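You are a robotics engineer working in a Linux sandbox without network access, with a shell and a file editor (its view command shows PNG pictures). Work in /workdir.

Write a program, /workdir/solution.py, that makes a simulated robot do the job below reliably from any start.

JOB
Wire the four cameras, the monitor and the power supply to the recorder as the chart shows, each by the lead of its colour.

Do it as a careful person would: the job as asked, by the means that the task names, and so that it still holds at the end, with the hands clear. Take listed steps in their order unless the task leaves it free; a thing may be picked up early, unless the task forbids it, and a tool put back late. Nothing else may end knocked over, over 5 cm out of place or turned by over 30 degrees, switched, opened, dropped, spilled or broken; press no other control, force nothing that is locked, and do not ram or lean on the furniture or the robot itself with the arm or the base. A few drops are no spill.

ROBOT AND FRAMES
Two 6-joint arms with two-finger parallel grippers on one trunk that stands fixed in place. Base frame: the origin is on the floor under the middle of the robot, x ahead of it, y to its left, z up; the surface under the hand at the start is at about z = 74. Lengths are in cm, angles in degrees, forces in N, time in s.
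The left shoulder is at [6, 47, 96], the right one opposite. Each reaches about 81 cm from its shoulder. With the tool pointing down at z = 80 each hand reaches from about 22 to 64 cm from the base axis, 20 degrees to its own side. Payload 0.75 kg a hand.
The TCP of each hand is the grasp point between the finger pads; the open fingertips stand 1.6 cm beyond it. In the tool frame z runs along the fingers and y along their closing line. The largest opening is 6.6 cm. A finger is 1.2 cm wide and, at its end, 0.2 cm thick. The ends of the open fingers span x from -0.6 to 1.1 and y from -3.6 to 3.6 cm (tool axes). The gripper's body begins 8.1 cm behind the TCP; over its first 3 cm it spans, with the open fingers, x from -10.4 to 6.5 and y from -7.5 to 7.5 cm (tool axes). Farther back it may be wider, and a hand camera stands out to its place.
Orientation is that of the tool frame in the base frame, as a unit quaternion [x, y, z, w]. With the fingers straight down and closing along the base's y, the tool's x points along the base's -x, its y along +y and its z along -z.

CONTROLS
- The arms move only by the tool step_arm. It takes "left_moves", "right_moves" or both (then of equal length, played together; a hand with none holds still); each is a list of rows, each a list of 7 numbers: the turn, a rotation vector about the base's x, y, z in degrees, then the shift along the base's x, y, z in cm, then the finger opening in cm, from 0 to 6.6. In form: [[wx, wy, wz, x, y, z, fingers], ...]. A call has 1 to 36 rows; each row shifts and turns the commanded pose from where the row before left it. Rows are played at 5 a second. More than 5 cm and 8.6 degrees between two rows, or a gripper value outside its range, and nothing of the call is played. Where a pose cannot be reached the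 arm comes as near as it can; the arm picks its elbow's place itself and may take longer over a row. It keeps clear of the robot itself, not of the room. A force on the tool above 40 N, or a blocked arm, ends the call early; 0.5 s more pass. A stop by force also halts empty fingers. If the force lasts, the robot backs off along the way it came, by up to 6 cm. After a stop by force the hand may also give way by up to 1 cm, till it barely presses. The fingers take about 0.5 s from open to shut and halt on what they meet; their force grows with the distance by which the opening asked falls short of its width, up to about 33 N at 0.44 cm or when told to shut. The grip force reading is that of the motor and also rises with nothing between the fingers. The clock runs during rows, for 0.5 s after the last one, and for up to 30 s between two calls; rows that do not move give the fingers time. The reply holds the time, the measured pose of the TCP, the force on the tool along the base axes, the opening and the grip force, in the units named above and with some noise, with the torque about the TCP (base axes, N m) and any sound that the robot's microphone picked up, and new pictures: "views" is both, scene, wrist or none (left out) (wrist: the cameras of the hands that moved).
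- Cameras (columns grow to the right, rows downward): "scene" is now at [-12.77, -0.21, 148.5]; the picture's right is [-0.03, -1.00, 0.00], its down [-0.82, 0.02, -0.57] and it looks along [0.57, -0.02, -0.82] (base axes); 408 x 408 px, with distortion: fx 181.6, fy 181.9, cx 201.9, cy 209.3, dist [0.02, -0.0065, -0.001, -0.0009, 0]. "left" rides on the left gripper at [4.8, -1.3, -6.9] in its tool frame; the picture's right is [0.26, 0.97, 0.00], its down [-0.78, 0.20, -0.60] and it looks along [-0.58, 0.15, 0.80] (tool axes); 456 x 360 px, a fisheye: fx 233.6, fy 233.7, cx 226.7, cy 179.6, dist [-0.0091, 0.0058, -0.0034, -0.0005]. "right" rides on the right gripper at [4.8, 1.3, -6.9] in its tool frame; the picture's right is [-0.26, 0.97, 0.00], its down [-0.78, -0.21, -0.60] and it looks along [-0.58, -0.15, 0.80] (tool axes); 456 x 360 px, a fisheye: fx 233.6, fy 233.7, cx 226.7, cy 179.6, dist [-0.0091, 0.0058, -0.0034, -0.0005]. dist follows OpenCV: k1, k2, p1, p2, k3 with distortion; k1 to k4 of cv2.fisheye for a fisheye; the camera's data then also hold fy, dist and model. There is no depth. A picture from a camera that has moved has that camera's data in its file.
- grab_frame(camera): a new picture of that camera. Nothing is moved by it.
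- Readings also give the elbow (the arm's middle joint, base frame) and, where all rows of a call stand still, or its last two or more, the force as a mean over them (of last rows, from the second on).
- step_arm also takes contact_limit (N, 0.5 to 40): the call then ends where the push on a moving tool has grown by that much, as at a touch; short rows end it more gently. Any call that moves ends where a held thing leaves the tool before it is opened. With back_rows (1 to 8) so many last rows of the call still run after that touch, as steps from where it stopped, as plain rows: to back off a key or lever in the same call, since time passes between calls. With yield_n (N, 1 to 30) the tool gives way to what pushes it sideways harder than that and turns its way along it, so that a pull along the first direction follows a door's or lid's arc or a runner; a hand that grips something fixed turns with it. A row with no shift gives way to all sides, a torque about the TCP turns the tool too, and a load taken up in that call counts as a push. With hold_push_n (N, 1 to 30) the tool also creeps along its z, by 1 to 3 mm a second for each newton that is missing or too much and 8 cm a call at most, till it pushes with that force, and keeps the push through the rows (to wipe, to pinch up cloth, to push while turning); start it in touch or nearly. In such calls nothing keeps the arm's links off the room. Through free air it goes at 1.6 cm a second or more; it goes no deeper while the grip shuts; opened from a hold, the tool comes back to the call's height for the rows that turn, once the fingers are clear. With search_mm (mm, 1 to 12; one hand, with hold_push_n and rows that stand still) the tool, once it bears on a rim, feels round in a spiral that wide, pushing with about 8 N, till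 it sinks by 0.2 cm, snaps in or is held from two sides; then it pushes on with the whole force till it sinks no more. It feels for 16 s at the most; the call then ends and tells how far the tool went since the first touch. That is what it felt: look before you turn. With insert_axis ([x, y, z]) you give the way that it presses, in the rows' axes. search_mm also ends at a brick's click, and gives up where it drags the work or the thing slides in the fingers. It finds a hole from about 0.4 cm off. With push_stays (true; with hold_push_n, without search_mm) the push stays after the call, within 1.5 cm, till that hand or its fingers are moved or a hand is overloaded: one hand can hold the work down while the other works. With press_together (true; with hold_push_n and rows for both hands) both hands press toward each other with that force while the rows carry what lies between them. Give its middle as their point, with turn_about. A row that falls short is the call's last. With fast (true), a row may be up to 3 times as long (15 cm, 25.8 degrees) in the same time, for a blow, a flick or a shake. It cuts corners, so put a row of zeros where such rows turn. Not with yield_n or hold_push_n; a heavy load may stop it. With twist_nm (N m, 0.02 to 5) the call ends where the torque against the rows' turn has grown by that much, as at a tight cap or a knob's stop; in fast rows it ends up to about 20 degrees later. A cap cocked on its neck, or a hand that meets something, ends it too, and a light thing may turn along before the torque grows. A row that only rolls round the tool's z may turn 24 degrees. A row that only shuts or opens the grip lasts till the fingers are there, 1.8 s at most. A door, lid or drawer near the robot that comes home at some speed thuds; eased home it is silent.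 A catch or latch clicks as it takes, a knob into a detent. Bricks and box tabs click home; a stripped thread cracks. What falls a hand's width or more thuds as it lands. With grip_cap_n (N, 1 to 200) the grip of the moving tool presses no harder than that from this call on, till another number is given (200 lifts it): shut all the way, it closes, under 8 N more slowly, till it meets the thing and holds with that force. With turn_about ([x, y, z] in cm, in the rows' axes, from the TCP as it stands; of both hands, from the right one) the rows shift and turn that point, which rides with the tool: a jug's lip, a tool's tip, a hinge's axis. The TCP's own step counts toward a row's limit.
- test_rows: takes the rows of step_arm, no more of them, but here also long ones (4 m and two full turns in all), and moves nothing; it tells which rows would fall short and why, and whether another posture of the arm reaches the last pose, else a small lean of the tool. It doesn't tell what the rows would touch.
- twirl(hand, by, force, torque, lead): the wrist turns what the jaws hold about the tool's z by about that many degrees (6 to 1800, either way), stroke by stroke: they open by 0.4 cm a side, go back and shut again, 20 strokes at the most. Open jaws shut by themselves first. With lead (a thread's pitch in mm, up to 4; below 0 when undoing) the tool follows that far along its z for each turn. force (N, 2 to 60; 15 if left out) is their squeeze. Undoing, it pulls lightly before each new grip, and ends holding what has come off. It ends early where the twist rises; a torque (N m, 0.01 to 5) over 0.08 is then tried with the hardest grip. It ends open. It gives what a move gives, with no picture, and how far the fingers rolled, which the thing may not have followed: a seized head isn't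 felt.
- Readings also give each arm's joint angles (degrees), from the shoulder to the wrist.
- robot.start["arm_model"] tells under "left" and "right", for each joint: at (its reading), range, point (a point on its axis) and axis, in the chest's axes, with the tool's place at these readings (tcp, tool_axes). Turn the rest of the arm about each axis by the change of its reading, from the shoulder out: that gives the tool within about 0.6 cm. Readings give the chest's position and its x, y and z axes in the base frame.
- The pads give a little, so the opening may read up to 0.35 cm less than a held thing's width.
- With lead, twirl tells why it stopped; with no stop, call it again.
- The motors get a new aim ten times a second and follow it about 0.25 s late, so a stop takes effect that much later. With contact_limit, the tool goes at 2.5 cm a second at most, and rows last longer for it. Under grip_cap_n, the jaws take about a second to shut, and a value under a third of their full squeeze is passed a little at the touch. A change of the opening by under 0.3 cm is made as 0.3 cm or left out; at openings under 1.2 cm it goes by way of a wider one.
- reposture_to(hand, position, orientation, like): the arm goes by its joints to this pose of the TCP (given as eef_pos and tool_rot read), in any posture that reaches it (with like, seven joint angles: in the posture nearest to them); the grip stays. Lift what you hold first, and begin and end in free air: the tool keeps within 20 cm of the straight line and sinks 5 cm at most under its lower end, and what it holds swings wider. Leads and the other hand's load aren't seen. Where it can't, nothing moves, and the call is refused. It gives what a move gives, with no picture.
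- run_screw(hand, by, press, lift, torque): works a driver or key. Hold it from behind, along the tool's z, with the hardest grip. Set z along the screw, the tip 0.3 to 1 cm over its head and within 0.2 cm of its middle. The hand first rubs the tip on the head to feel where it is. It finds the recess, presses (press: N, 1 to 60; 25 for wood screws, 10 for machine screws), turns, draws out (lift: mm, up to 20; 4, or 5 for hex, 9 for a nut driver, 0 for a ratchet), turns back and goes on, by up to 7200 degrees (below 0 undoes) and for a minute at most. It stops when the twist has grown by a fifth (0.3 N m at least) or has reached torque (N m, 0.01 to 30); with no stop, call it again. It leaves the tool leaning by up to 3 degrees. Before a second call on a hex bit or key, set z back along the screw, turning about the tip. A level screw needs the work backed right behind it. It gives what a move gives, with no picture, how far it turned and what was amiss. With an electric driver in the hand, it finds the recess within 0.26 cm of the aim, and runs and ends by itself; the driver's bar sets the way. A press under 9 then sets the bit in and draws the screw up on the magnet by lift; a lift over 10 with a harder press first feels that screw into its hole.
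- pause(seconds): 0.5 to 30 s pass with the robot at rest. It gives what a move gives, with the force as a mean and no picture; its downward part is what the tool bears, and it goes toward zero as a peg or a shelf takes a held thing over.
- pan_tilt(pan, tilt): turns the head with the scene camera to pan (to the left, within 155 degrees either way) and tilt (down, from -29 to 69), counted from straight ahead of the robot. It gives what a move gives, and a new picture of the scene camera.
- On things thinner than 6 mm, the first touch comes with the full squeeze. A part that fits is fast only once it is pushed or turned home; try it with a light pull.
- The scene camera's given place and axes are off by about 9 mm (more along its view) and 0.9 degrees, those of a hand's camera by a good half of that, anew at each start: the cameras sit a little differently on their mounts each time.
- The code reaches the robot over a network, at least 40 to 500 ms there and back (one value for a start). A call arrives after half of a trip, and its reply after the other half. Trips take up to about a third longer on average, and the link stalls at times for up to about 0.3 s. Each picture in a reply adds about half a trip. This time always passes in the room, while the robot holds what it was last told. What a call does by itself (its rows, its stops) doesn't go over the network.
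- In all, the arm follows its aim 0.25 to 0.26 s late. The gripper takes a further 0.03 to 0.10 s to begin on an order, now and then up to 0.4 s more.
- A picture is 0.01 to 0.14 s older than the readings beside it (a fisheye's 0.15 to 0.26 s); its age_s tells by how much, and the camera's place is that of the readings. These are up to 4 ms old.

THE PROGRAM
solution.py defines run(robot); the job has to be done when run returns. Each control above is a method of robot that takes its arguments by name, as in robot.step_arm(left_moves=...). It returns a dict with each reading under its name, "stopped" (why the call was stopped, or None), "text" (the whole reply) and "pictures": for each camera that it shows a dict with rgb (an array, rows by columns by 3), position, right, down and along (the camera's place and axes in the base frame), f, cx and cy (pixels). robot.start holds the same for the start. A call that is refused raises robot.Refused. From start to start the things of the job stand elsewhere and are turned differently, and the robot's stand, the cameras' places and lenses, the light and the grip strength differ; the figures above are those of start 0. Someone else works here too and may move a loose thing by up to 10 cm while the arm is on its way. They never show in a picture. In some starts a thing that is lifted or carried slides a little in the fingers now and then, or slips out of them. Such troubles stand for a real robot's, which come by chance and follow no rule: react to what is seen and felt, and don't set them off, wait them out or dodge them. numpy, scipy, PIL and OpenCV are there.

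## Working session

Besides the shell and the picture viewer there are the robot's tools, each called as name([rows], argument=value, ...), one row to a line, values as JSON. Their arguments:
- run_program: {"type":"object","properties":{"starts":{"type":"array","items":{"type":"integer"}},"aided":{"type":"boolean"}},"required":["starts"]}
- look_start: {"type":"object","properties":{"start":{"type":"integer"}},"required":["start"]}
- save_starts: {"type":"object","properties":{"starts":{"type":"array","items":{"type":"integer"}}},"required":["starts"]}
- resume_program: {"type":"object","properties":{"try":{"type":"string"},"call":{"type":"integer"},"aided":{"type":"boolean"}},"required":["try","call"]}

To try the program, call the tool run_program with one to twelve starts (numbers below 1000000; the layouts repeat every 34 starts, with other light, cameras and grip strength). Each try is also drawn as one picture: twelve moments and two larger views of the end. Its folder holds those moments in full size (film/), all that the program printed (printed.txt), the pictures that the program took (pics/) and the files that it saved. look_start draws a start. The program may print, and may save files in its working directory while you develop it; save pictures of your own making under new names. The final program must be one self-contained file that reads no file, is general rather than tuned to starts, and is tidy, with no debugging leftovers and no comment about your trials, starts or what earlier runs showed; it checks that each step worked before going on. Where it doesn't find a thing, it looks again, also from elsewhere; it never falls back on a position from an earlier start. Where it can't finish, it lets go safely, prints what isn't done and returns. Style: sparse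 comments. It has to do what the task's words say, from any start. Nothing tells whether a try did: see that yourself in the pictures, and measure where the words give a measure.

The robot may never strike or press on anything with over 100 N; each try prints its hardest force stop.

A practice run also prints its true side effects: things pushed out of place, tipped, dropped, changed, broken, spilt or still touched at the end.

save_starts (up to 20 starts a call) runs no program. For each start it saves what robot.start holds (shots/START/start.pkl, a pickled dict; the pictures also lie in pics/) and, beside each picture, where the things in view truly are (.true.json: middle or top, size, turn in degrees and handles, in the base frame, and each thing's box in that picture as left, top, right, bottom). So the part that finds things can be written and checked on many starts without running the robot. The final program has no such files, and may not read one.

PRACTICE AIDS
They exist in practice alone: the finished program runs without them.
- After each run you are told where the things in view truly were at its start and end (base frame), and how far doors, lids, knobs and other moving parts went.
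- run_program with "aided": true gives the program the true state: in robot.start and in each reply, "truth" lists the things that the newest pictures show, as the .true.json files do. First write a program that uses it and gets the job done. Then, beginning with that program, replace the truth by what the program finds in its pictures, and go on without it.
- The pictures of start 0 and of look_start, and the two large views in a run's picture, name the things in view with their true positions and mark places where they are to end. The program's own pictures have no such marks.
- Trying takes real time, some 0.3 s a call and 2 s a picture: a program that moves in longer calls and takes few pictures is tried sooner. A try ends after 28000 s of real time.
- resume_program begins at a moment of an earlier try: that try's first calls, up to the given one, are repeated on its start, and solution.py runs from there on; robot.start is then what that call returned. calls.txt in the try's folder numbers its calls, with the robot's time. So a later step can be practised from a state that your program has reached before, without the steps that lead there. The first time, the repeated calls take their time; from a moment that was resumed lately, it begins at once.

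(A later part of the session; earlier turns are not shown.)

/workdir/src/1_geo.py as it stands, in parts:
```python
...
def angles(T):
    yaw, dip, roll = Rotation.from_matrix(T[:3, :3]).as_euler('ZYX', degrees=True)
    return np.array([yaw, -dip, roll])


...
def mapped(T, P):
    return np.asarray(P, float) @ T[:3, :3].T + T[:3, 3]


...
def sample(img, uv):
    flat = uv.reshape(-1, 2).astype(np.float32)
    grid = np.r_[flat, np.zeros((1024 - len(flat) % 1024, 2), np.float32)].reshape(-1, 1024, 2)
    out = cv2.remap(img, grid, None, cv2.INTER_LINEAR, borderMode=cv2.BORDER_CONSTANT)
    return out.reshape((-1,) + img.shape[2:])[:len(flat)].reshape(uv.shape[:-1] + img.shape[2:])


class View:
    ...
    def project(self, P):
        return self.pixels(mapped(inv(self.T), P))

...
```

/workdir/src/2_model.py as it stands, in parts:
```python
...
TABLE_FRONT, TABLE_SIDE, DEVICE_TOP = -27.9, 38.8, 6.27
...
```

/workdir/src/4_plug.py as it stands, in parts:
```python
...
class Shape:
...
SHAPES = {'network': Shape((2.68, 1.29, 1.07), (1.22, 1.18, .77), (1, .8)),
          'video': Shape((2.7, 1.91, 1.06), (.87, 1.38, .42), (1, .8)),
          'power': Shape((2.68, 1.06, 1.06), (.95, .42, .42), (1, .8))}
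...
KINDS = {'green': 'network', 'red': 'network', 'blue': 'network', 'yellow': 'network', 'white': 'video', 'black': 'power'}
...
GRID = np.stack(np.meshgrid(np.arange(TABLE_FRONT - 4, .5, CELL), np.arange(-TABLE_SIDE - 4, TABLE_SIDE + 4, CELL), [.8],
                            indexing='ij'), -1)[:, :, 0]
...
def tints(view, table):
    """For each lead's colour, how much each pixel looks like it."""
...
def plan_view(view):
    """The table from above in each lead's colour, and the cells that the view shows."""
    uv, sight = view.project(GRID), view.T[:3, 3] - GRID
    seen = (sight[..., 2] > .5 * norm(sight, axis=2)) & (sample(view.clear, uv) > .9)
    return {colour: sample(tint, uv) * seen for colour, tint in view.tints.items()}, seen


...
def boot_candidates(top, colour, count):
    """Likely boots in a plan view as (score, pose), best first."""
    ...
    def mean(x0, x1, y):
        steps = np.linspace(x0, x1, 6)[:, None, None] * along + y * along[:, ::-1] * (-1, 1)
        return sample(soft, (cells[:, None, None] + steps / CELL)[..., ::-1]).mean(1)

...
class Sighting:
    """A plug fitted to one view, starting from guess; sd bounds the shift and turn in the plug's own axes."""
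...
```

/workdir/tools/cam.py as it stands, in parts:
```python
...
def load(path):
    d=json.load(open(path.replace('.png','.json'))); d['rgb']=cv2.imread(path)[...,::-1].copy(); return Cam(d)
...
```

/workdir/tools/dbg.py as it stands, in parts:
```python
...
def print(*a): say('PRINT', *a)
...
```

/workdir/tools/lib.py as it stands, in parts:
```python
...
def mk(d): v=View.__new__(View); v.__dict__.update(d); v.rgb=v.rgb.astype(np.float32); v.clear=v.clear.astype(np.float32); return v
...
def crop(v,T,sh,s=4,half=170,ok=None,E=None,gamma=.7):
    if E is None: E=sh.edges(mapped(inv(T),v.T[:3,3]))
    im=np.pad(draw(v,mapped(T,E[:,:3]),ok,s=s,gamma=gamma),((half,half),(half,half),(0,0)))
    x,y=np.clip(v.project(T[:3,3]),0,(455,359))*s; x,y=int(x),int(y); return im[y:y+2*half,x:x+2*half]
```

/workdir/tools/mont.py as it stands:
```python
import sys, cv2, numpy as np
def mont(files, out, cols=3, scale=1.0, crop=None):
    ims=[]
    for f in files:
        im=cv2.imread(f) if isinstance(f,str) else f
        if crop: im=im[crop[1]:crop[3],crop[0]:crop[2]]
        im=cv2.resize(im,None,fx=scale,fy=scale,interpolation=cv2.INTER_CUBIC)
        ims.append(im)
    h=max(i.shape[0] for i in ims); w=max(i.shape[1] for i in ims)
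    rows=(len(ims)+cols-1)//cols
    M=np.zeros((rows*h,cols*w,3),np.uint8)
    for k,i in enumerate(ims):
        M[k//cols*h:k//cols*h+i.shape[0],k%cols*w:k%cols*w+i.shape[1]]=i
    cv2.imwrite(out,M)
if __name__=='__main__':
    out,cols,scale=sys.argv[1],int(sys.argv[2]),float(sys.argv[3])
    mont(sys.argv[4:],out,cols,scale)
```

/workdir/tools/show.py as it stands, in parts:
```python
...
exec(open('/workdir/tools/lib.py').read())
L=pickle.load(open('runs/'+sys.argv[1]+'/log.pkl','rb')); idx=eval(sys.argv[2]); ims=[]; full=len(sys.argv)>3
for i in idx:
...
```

```bash
cd /workdir && cat > /tmp/p1.py <<'E'
exec(open('/workdir/tools/lib.py').read())
C=pickle.load(open('runs/015_start27/calls.pkl','rb'))
for n,kw,r in C:
    if 'snap' in r.get('text',''):
        print(r.keys()); print(r['text'][:900]); break
for n,kw,r in C:
    if 'search_mm' in kw: print(r['text'][:500]); break
print(set(l for n,kw,r in C for l in r.get('text','').split('\n') if 'heard' in l))
S=pickle.load(open('tools/startviews.pkl','rb'))
print(type(S), type(S[0]), len(S[0]))
x=S[0]
print([type(a) for a in x] if not isinstance(x,dict) else {k:type(v) for k,v in x.items()})
E
python3 /tmp/p1.py; cat runs/015_start27/printed.txt | tail -5 | cut -c1-400
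```

```text
dict_keys(['stopped', 'text', 't', 'left_eef_pos', 'left_tool_rot', 'left_wrist_force', 'left_torque', 'left_grip_width', 'left_grip_force', 'left_joint angles', 'left_elbow', 'right_eef_pos', 'right_tool_rot', 'right_wrist_force', 'right_torque', 'right_grip_width', 'right_grip_force', 'right_joint angles', 'right_elbow', "right joints allow a turn about the tool's z of", 'chest position', 'chest axes', 'head pan, tilt', 'heard', 'stops so far', 'stopped in row 4 (right hand)', 'truth'])
t: 87.8
left_eef_pos: [27.24, 39.56, 98.52]
left_tool_rot: [-0.002, 1.0, -0.014, -0.001]
left_wrist_force: [1.0, 0.5, 0.5]
left_torque: [-0.01, -0.01, 0.03]
left_grip_width: 6.59
left_grip_force: 0.0
left_joint angles: [17.9, -23.9, 0.0, 128.1, 1.7, 75.5, 17.6]
left_elbow: [-0.39, 49.09, 125.81]
right_eef_pos: [48.45, -22.71, 79.04]
right_tool_rot: [-0.038, 0.984, -0.003, 0.177]
right_wrist_force: [0.0, -0.9, 1.6]
right_torque: [0.25, -0.07, 0.01]
right_grip_width: 1.3
right_grip_force: 33.1
right_joint angles: [34.2, 32.2, 0.0, 100.8, -21.2, 31.6, 46.5]
right_elbow: [23.39, -35.21, 118.21]
right joints allow a turn about the tool's z of: [130.0, -220.0]
chest position: [-0.01, -0.01, 95.99]
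chest axes: [[1.0, 0.0001, 0.0001], [-0.0001, 1.0, 0.0], [-0.0001, 0.0, 1.0]]
head pan, tilt: [-5.0, 50.3]
heard: snap
stops so far: 3, the hardest at 43 N
stopped in row 4 (right hand): the force on
t: 81.8
left_eef_pos: [27.24, 39.55, 98.51]
left_tool_rot: [-0.002, 1.0, -0.014, -0.002]
left_wrist_force: [0.8, -0.3, -0.1]
left_mean force: [0.92, -0.54, -0.28]
left_torque: [-0.01, 0.0, 0.03]
left_grip_width: 6.59
left_grip_force: 0.0
left_joint angles: [17.9, -23.9, 0.0, 128.1, 1.7, 75.5, 17.6]
left_elbow: [-0.39, 49.09, 125.81]
right_eef_pos: [47.58, -22.73, 78.95]
right_tool_rot: [-0.042, 0.985, -0.007, 0.17]
right_wrist_force: [-1.3, -0.9, -0.8]
right_mean force: [-10.59, -4.08, 3.33]
rig
{'heard: snap'}
<class 'list'> <class 'tuple'> 3
[<class 'int'>, <class 'list'>, <class 'numpy.ndarray'>]
seated 11 missing ['48 V'] troubles 11 cpu 29
```

```bash
cd /workdir && cat > /tmp/p1.py <<'E'
exec(open('/workdir/tools/lib.py').read())
C=pickle.load(open('runs/015_start27/calls.pkl','rb'))
for n,kw,r in C:
    if 'search_mm' in kw: print([l for l in r['text'].split('\n') if not l.startswith(('left_','right','chest','head','t:'))])
print([ (i,r['stops so far']) for i,(n,kw,r) in enumerate(C) if r.get('stopped') and 'stops so far' in r])
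S=pickle.load(open('tools/startviews.pkl','rb'))
print(S[0][0],[type(a) for a in S[0][1]], S[0][1][0].keys() if isinstance(S[0][1][0],dict) else S[0][1][0][:1], S[0][2])
E
python3 /tmp/p1.py
```

```text
['the right tool went since the first touch: [0.54, -0.08, 0.05]', 'stopped in row 3 (right hand): it sank and bears again, or is held from two sides; the commanded pose is now the measured one']
['the right tool went since the first touch: [0.59, -0.01, 0.03]', 'stops so far: 3, the hardest at 43 N', 'stopped in row 3 (right hand): it sank and bears again, or is held from two sides; the commanded pose is now the measured one']
['the right tool went since the first touch: [0.59, 0.03, 0.13]', 'stops so far: 4, the hardest at 43 N', 'stopped in row 3 (right hand): it sank and bears again, or is held from two sides; the commanded pose is now the measured one']
['the right tool went since the first touch: [0.65, -0.03, 0.17]', 'stops so far: 4, the hardest at 43 N', 'stopped in row 3 (right hand): it sank and bears again, or is held from two sides; the commanded pose is now the measured one']
['the right tool went since the first touch: [0.07, -0.21, -0.05]', 'stops so far: 4, the hardest at 43 N']
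['the right tool went since the first touch: [0.07, -0.18, 0.29]', 'stops so far: 4, the hardest at 43 N']
['the right tool went since the first touch: [0.56, -0.04, 0.06]', 'stops so far: 4, the hardest at 43 N', 'stopped in row 3 (right hand): it sank and bears again, or is held from two sides; the commanded pose is now the measured one']
["left joints allow a turn about the tool's z of: [240.0, -100.0]", 'the left tool went since the first touch: [0.56, -0.01, 0.04]', 'stops so far: 7, the hardest at 43 N', 'stopped in row 3 (left hand): it sank and bears again, or is held from two sides; the commanded pose is now the measured one']
['the right tool went since the first touch: [0.12, -0.22, 0.04]', 'stops so far: 8, the hardest at 43 N']
['the right tool went since the first touch: [0.08, -0.2, 0.17]', 'stops so far: 8, the hardest at 43 N']
['the right tool went since the first touch: [0.59, 0.19, 0.01]', 'stops so far: 8, the hardest at 43 N', 'stopped in row 3 (right hand): it sank and bears again, or is held from two sides; the commanded pose is now the measured one']
["left joints allow a turn about the tool's z of: [220.0, -130.0]", 'the left tool went since the first touch: [0.43, -0.05, 0.36]', 'stops so far: 8, the hardest at 43 N']
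["left joints allow a turn about the tool's z of: [240.0, -100.0]", 'the left tool went since the first touch: [0.57, 0.46, 0.23]', 'stops so far: 10, the hardest at 43 N', 'stopped in row 3 (left hand): it sank and bears again, or is held from two sides; the commanded pose is now the measured one']
["left joints allow a turn about the tool's z of: [250.0, -100.0]", 'the left tool went since the first touch: [0.63, -0.01, 0.01]', 'stops so far: 10, the hardest at 43 N', 'stopped in row 3 (left hand): it sank and bears again, or is held from two sides; the commanded pose is now the measured one']
['the right tool went since the first touch: [0.68, -0.17, 0.02]', 'stops so far: 10, the hardest at 43 N']
[(45, '1, the hardest at 40 N'), (46, '2, the hardest at 43 N'), (47, '3, the hardest at 43 N'), (77, '3, the hardest at 43 N'), (80, '4, the hardest at 43 N'), (93, '4, the hardest at 43 N'), (115, '4, the hardest at 43 N'), (150, '4, the hardest at 43 N'), (182, '4, the hardest at 43 N'), (184, '5, the hardest at 43 N'), (185, '6, the hardest at 43 N'), (186, '7, the hardest at 43 N'), (206, '7, the hardest at 43 N'), (208, '8, the hardest at 43 N'), (255, '8, the hardest at 43 N'), (276, '9, the hardest at 43 N'), (277, '10, the hardest at 43 N'), (297, '10, the hardest at 43 N'), (317, '10, the hardest at 43 N'), (336, '11, the hardest at 43 N'), (338, '12, the hardest at 43 N'), (339, '13, the hardest at 43 N'), (340, '14, the hardest at 43 N'), (341, '15, the hardest at 43 N')]
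0 [<class 'tuple'>, <class 'tuple'>] (0,) [[ 1.   -0.01  0.   50.05]
 [ 0.01  1.    0.   -6.63]
 [-0.   -0.    1.   74.15]
 [ 0.    0.    0.    1.  ]]
```

```bash
cd /workdir && cat > /tmp/p2.py <<'E'
exec(open('/workdir/tools/lib.py').read())
S=pickle.load(open('tools/startviews.pkl','rb'))
ims=[]
for st in eval(sys.argv[1]):
    _,vs,B=[s for s in S if s[0]==st][0]
    out=None
    acc=np.zeros(GRID.shape[:2]+(3,)); wt=np.zeros(GRID.shape[:2])
    for t in vs:
        v=[a for a in t if isinstance(a,(dict,View))][0]
        if isinstance(v,dict): v=mk(v)
        uv=v.project(GRID); c=sample(v.clear,uv)
        d=norm(GRID-v.T[:3,3],axis=2); w=c*(30/d)**6
        acc+=sample(v.rgb,uv)*w[...,None]; wt+=w
    im=(acc/(wt[...,None]+1e-9))[::-1,::-1,::-1].astype(np.uint8).copy()
    im=cv2.resize(im,None,fx=1.3,fy=1.3)
    cv2.putText(im,str(st),(3,14),0,.5,(0,255,255)); ims.append(im)
mont(ims,'v/a.png',2)
E
python3 /tmp/p2.py '(0,4,10,21,24,31,32,7)'
```

```text
(no output)
```

View /workdir/v/a.png

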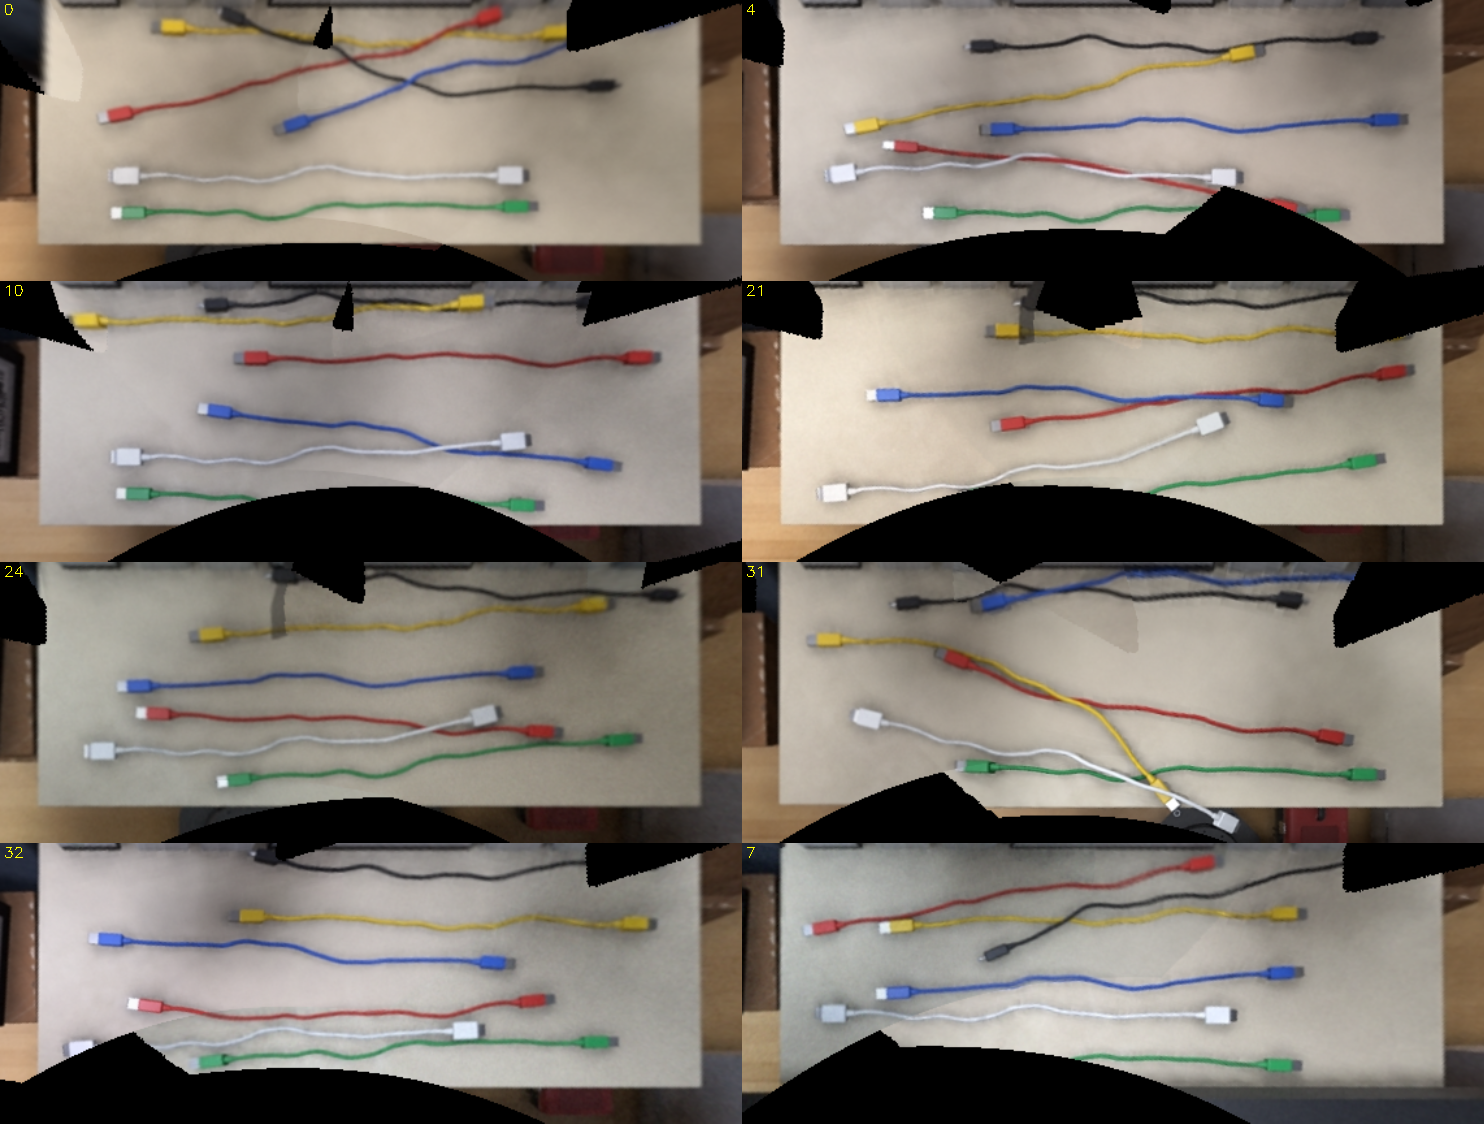

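```bash
cd /workdir && cat > /tmp/p3.py <<'E'
exec(open('/workdir/tools/lib.py').read())
ims=[]
for run,pick in (('015_start27',None),('015_start13',None)):
    L=pickle.load(open('runs/'+run+'/log.pkl','rb'))
    for i,e in enumerate(L):
        if (run[-2:]=='27' and e['n'] in (34,39,202,267,269,111,271,273,275)) or (run[-2:]=='13' and e['n'] in (182,194,196,226,228,249,281,283,285)):
            if not e['fits']: continue
            v=mk(e['view']); c,g,sd,T,sc=max(e['fits'],key=lambda f:f[4])
            im=crop(v,T,SHAPES[KINDS[c]],4,150,E=np.zeros((0,12)))[::-1,::-1].copy()
            cv2.putText(im,f'{run[-2:]} n{e["n"]}',(3,14),0,.5,(0,255,255)); ims.append(im)
mont(ims,'v/a.png',5)
E
python3 /tmp/p3.py
```

```text
(no output)
```

View /workdir/v/a.png

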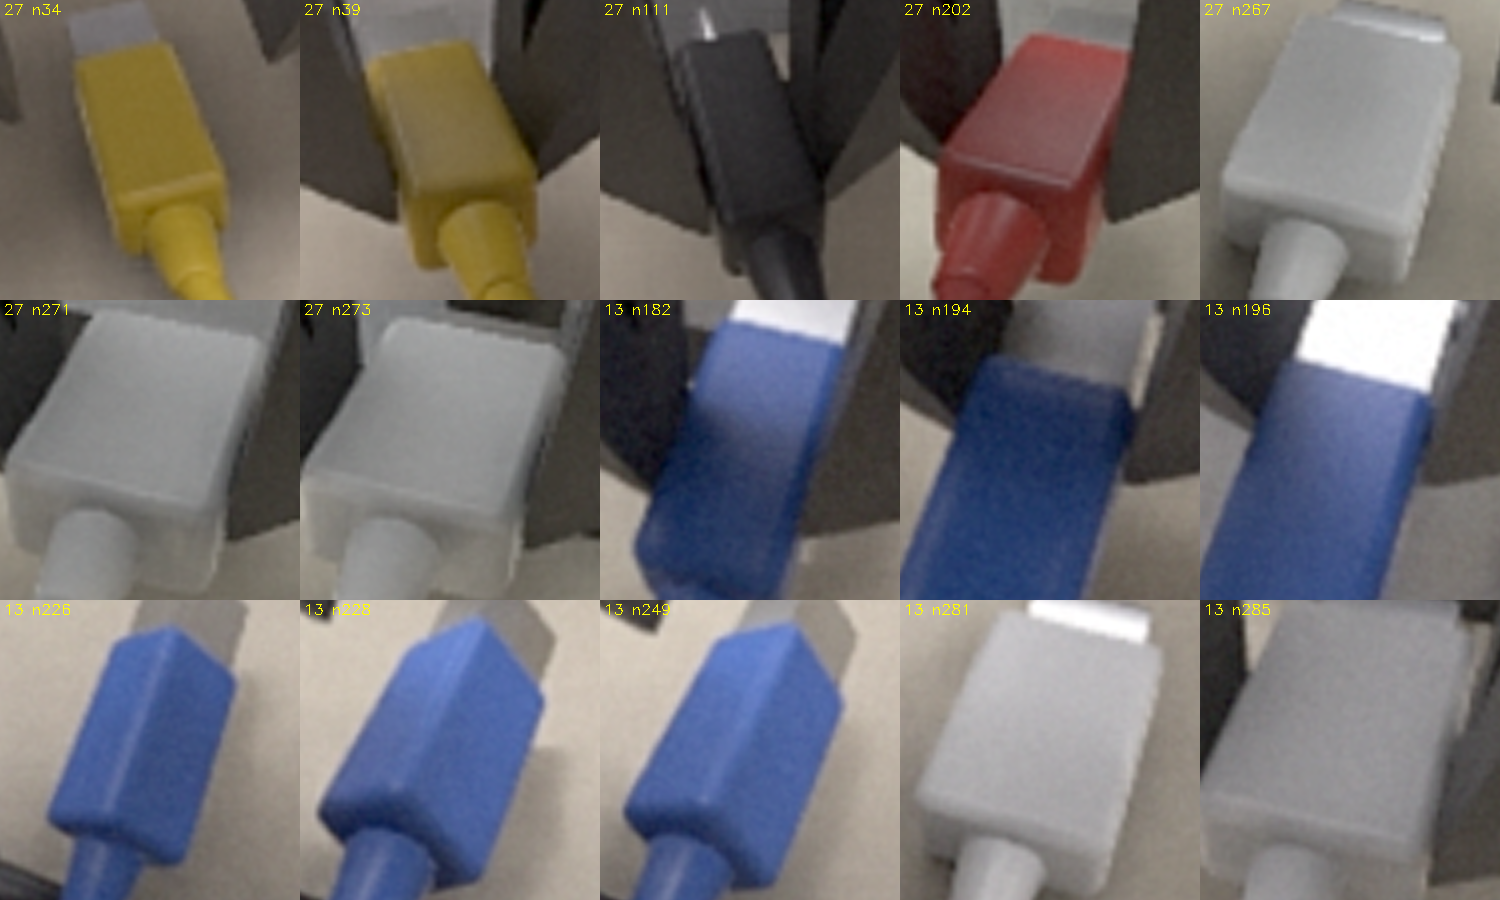

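```bash
cd /workdir && cat > /tmp/p4.py <<'E'
exec(open('/workdir/tools/lib.py').read())
REG=(GRID[...,0]>TABLE_FRONT-1.5)&(GRID[...,0]<-.3)&(abs(GRID[...,1])<TABLE_SIDE+1.8)
rows=[]
for run in ('015_start27','015_start13'):
    L=pickle.load(open('runs/'+run+'/log.pkl','rb'))
    S=[e for e in L if not e['fits'] and abs(e['view']['T'][2,3]-24)<3]
    for e in S[::3]:
        v=mk(e['view']); v.tints=tints(v,e['view']['table']); plans,seen=plan_view(v); B=inv(e['bench'])
        for c in ('black','white','blue','red','green'):
            T=[mapped(B,t['centre']) for t in e['truth'] if c in t['name'] and 'plug' in t['name']]
            for sc,G in boot_candidates(plans[c]*REG,c,4):
                if sc<.4: continue
                t0=time.time(); s=Sighting(v,c,G,(.6,.6,.3,10,6,10),800)
                d=min([norm(t[:2]-G[:2,3]) for t in T]+[99])
                rows.append((c,d<2.2,sc,s.score,s.match,s.filled,s.spilt,*G[:2,3],norm(G[:2,3]-v.T[:2,3]),d,time.time()-t0,e['n']))
for c in ('black','white','blue','red','green'):
    for ok in (True,False):
        R=[r for r in rows if r[0]==c and r[1]==ok]
        R.sort(key=lambda r:r[3],reverse=not ok)
        print(c,ok,len(R),' | '.join('%.2f %.2f (%.0f,%.0f r%.0f n%d)'%(r[2],r[3],r[7],r[8],r[9],r[12]) for r in R[:6]))
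print(np.mean([r[11] for r in rows]))
E
python3 /tmp/p4.py
```

```text
black True 17 0.63 0.74 (-11,8 r14 n4) | 0.66 0.78 (-16,2 r21 n321) | 0.55 0.79 (-9,10 r16 n4) | 0.71 0.79 (-16,2 r24 n276) | 0.77 0.87 (-17,3 r17 n412) | 0.76 0.89 (-9,12 r16 n4)
black False 82 0.66 0.66 (-28,-26 r12 n19) | 0.72 0.65 (-15,39 r27 n63) | 0.69 0.64 (-28,4 r16 n191) | 0.71 0.62 (-21,39 r23 n4) | 0.58 0.62 (-20,39 r24 n4) | 0.98 0.61 (-29,21 r5 n303)
white True 36 0.43 0.60 (-19,-12 r14 n126) | 0.46 0.67 (-18,28 r6 n276) | 0.50 0.68 (-24,-9 r3 n230) | 0.66 0.71 (-20,-9 r10 n17) | 0.69 0.71 (-18,-13 r12 n99) | 0.64 0.71 (-19,-8 r13 n28)
white False 2 0.48 0.38 (-24,23 r35 n364) | 0.41 0.26 (-26,-15 r10 n143)
blue True 35 0.64 0.50 (-2,-25 r26 n230) | 0.62 0.53 (-16,0 r20 n412) | 0.84 0.55 (-15,1 r15 n364) | 0.55 0.57 (-14,-23 r10 n143) | 0.55 0.62 (-15,9 r5 n173) | 0.56 0.67 (-14,-23 r9 n126)
blue False 35 0.51 0.65 (-3,39 r29 n191) | 0.51 0.51 (-17,-23 r23 n245) | 0.46 0.51 (-18,-1 r20 n504) | 0.61 0.50 (-17,-1 r26 n276) | 0.45 0.50 (-3,-25 r24 n230) | 0.42 0.48 (-19,-2 r21 n473)
red True 42 0.43 0.45 (-17,20 r7 n276) | 0.53 0.59 (-17,18 r6 n191) | 0.56 0.61 (-22,-9 r4 n364) | 0.49 0.63 (-1,25 r22 n443) | 0.50 0.64 (-2,25 r22 n473) | 0.55 0.64 (-18,18 r5 n4)
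red False 31 0.42 0.91 (-28,1 r20 n303) | 0.53 0.83 (-28,1 r18 n191) | 0.92 0.57 (-29,-22 r11 n230) | 0.95 0.57 (-29,-28 r9 n28) | 0.95 0.57 (-29,-31 r8 n135) | 0.95 0.57 (-29,-31 r8 n102)
green True 51 0.50 0.48 (-23,20 r1 n191) | 0.51 0.53 (-24,18 r3 n321) | 0.50 0.53 (-24,18 r6 n276) | 0.48 0.57 (-24,18 r1 n504) | 0.52 0.58 (-23,20 r7 n63) | 0.48 0.58 (-24,18 r1 n443)
green False 0 
0.21051684247042837
```

```bash
cd /workdir && cat > /tmp/p5.py <<'E'
exec(open('/workdir/tools/lib.py').read())
ims=[]
for run,n,c,xy in (('27',191,'green',(-23,20)),('13',321,'green',(-24,18)),('13',276,'red',(-17,20)),('27',191,'red',(-17,18)),('13',4,'red',(-18,18)),('13',126,'white',(-19,-12)),('27',126,'white',(-19,-12)),('13',276,'white',(-18,28)),('13',143,'blue',(-14,-23)),('13',173,'blue',(-15,9)),('27',303,'red',(-28,1)),('27',191,'red',(-28,1))):
    L=pickle.load(open('runs/015_start'+run+'/log.pkl','rb'))
    e=[e for e in L if e['n']==n]
    if not e: continue
    e=e[0]; v=mk(e['view']); v.tints=tints(v,e['view']['table']); plans,seen=plan_view(v)
    cs=boot_candidates(plans[c]*(norm(GRID[...,:2]-xy,axis=2)<6),c,1)
    if not cs: continue
    sc,G=cs[0]; s=Sighting(v,c,G,(.6,.6,.3,10,6,10))
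    im=crop(v,s.T,SHAPES[KINDS[c]],4,120)[::-1,::-1].copy()
    cv2.putText(im,f'{run} n{n} {sc:.2f} {s.score:.2f} {angles(G)[0]:.0f}',(3,14),0,.5,(0,255,255)); ims.append(im)
mont(ims,'v/a.png',6)
E
python3 /tmp/p5.py
```

```text
(no output)
```

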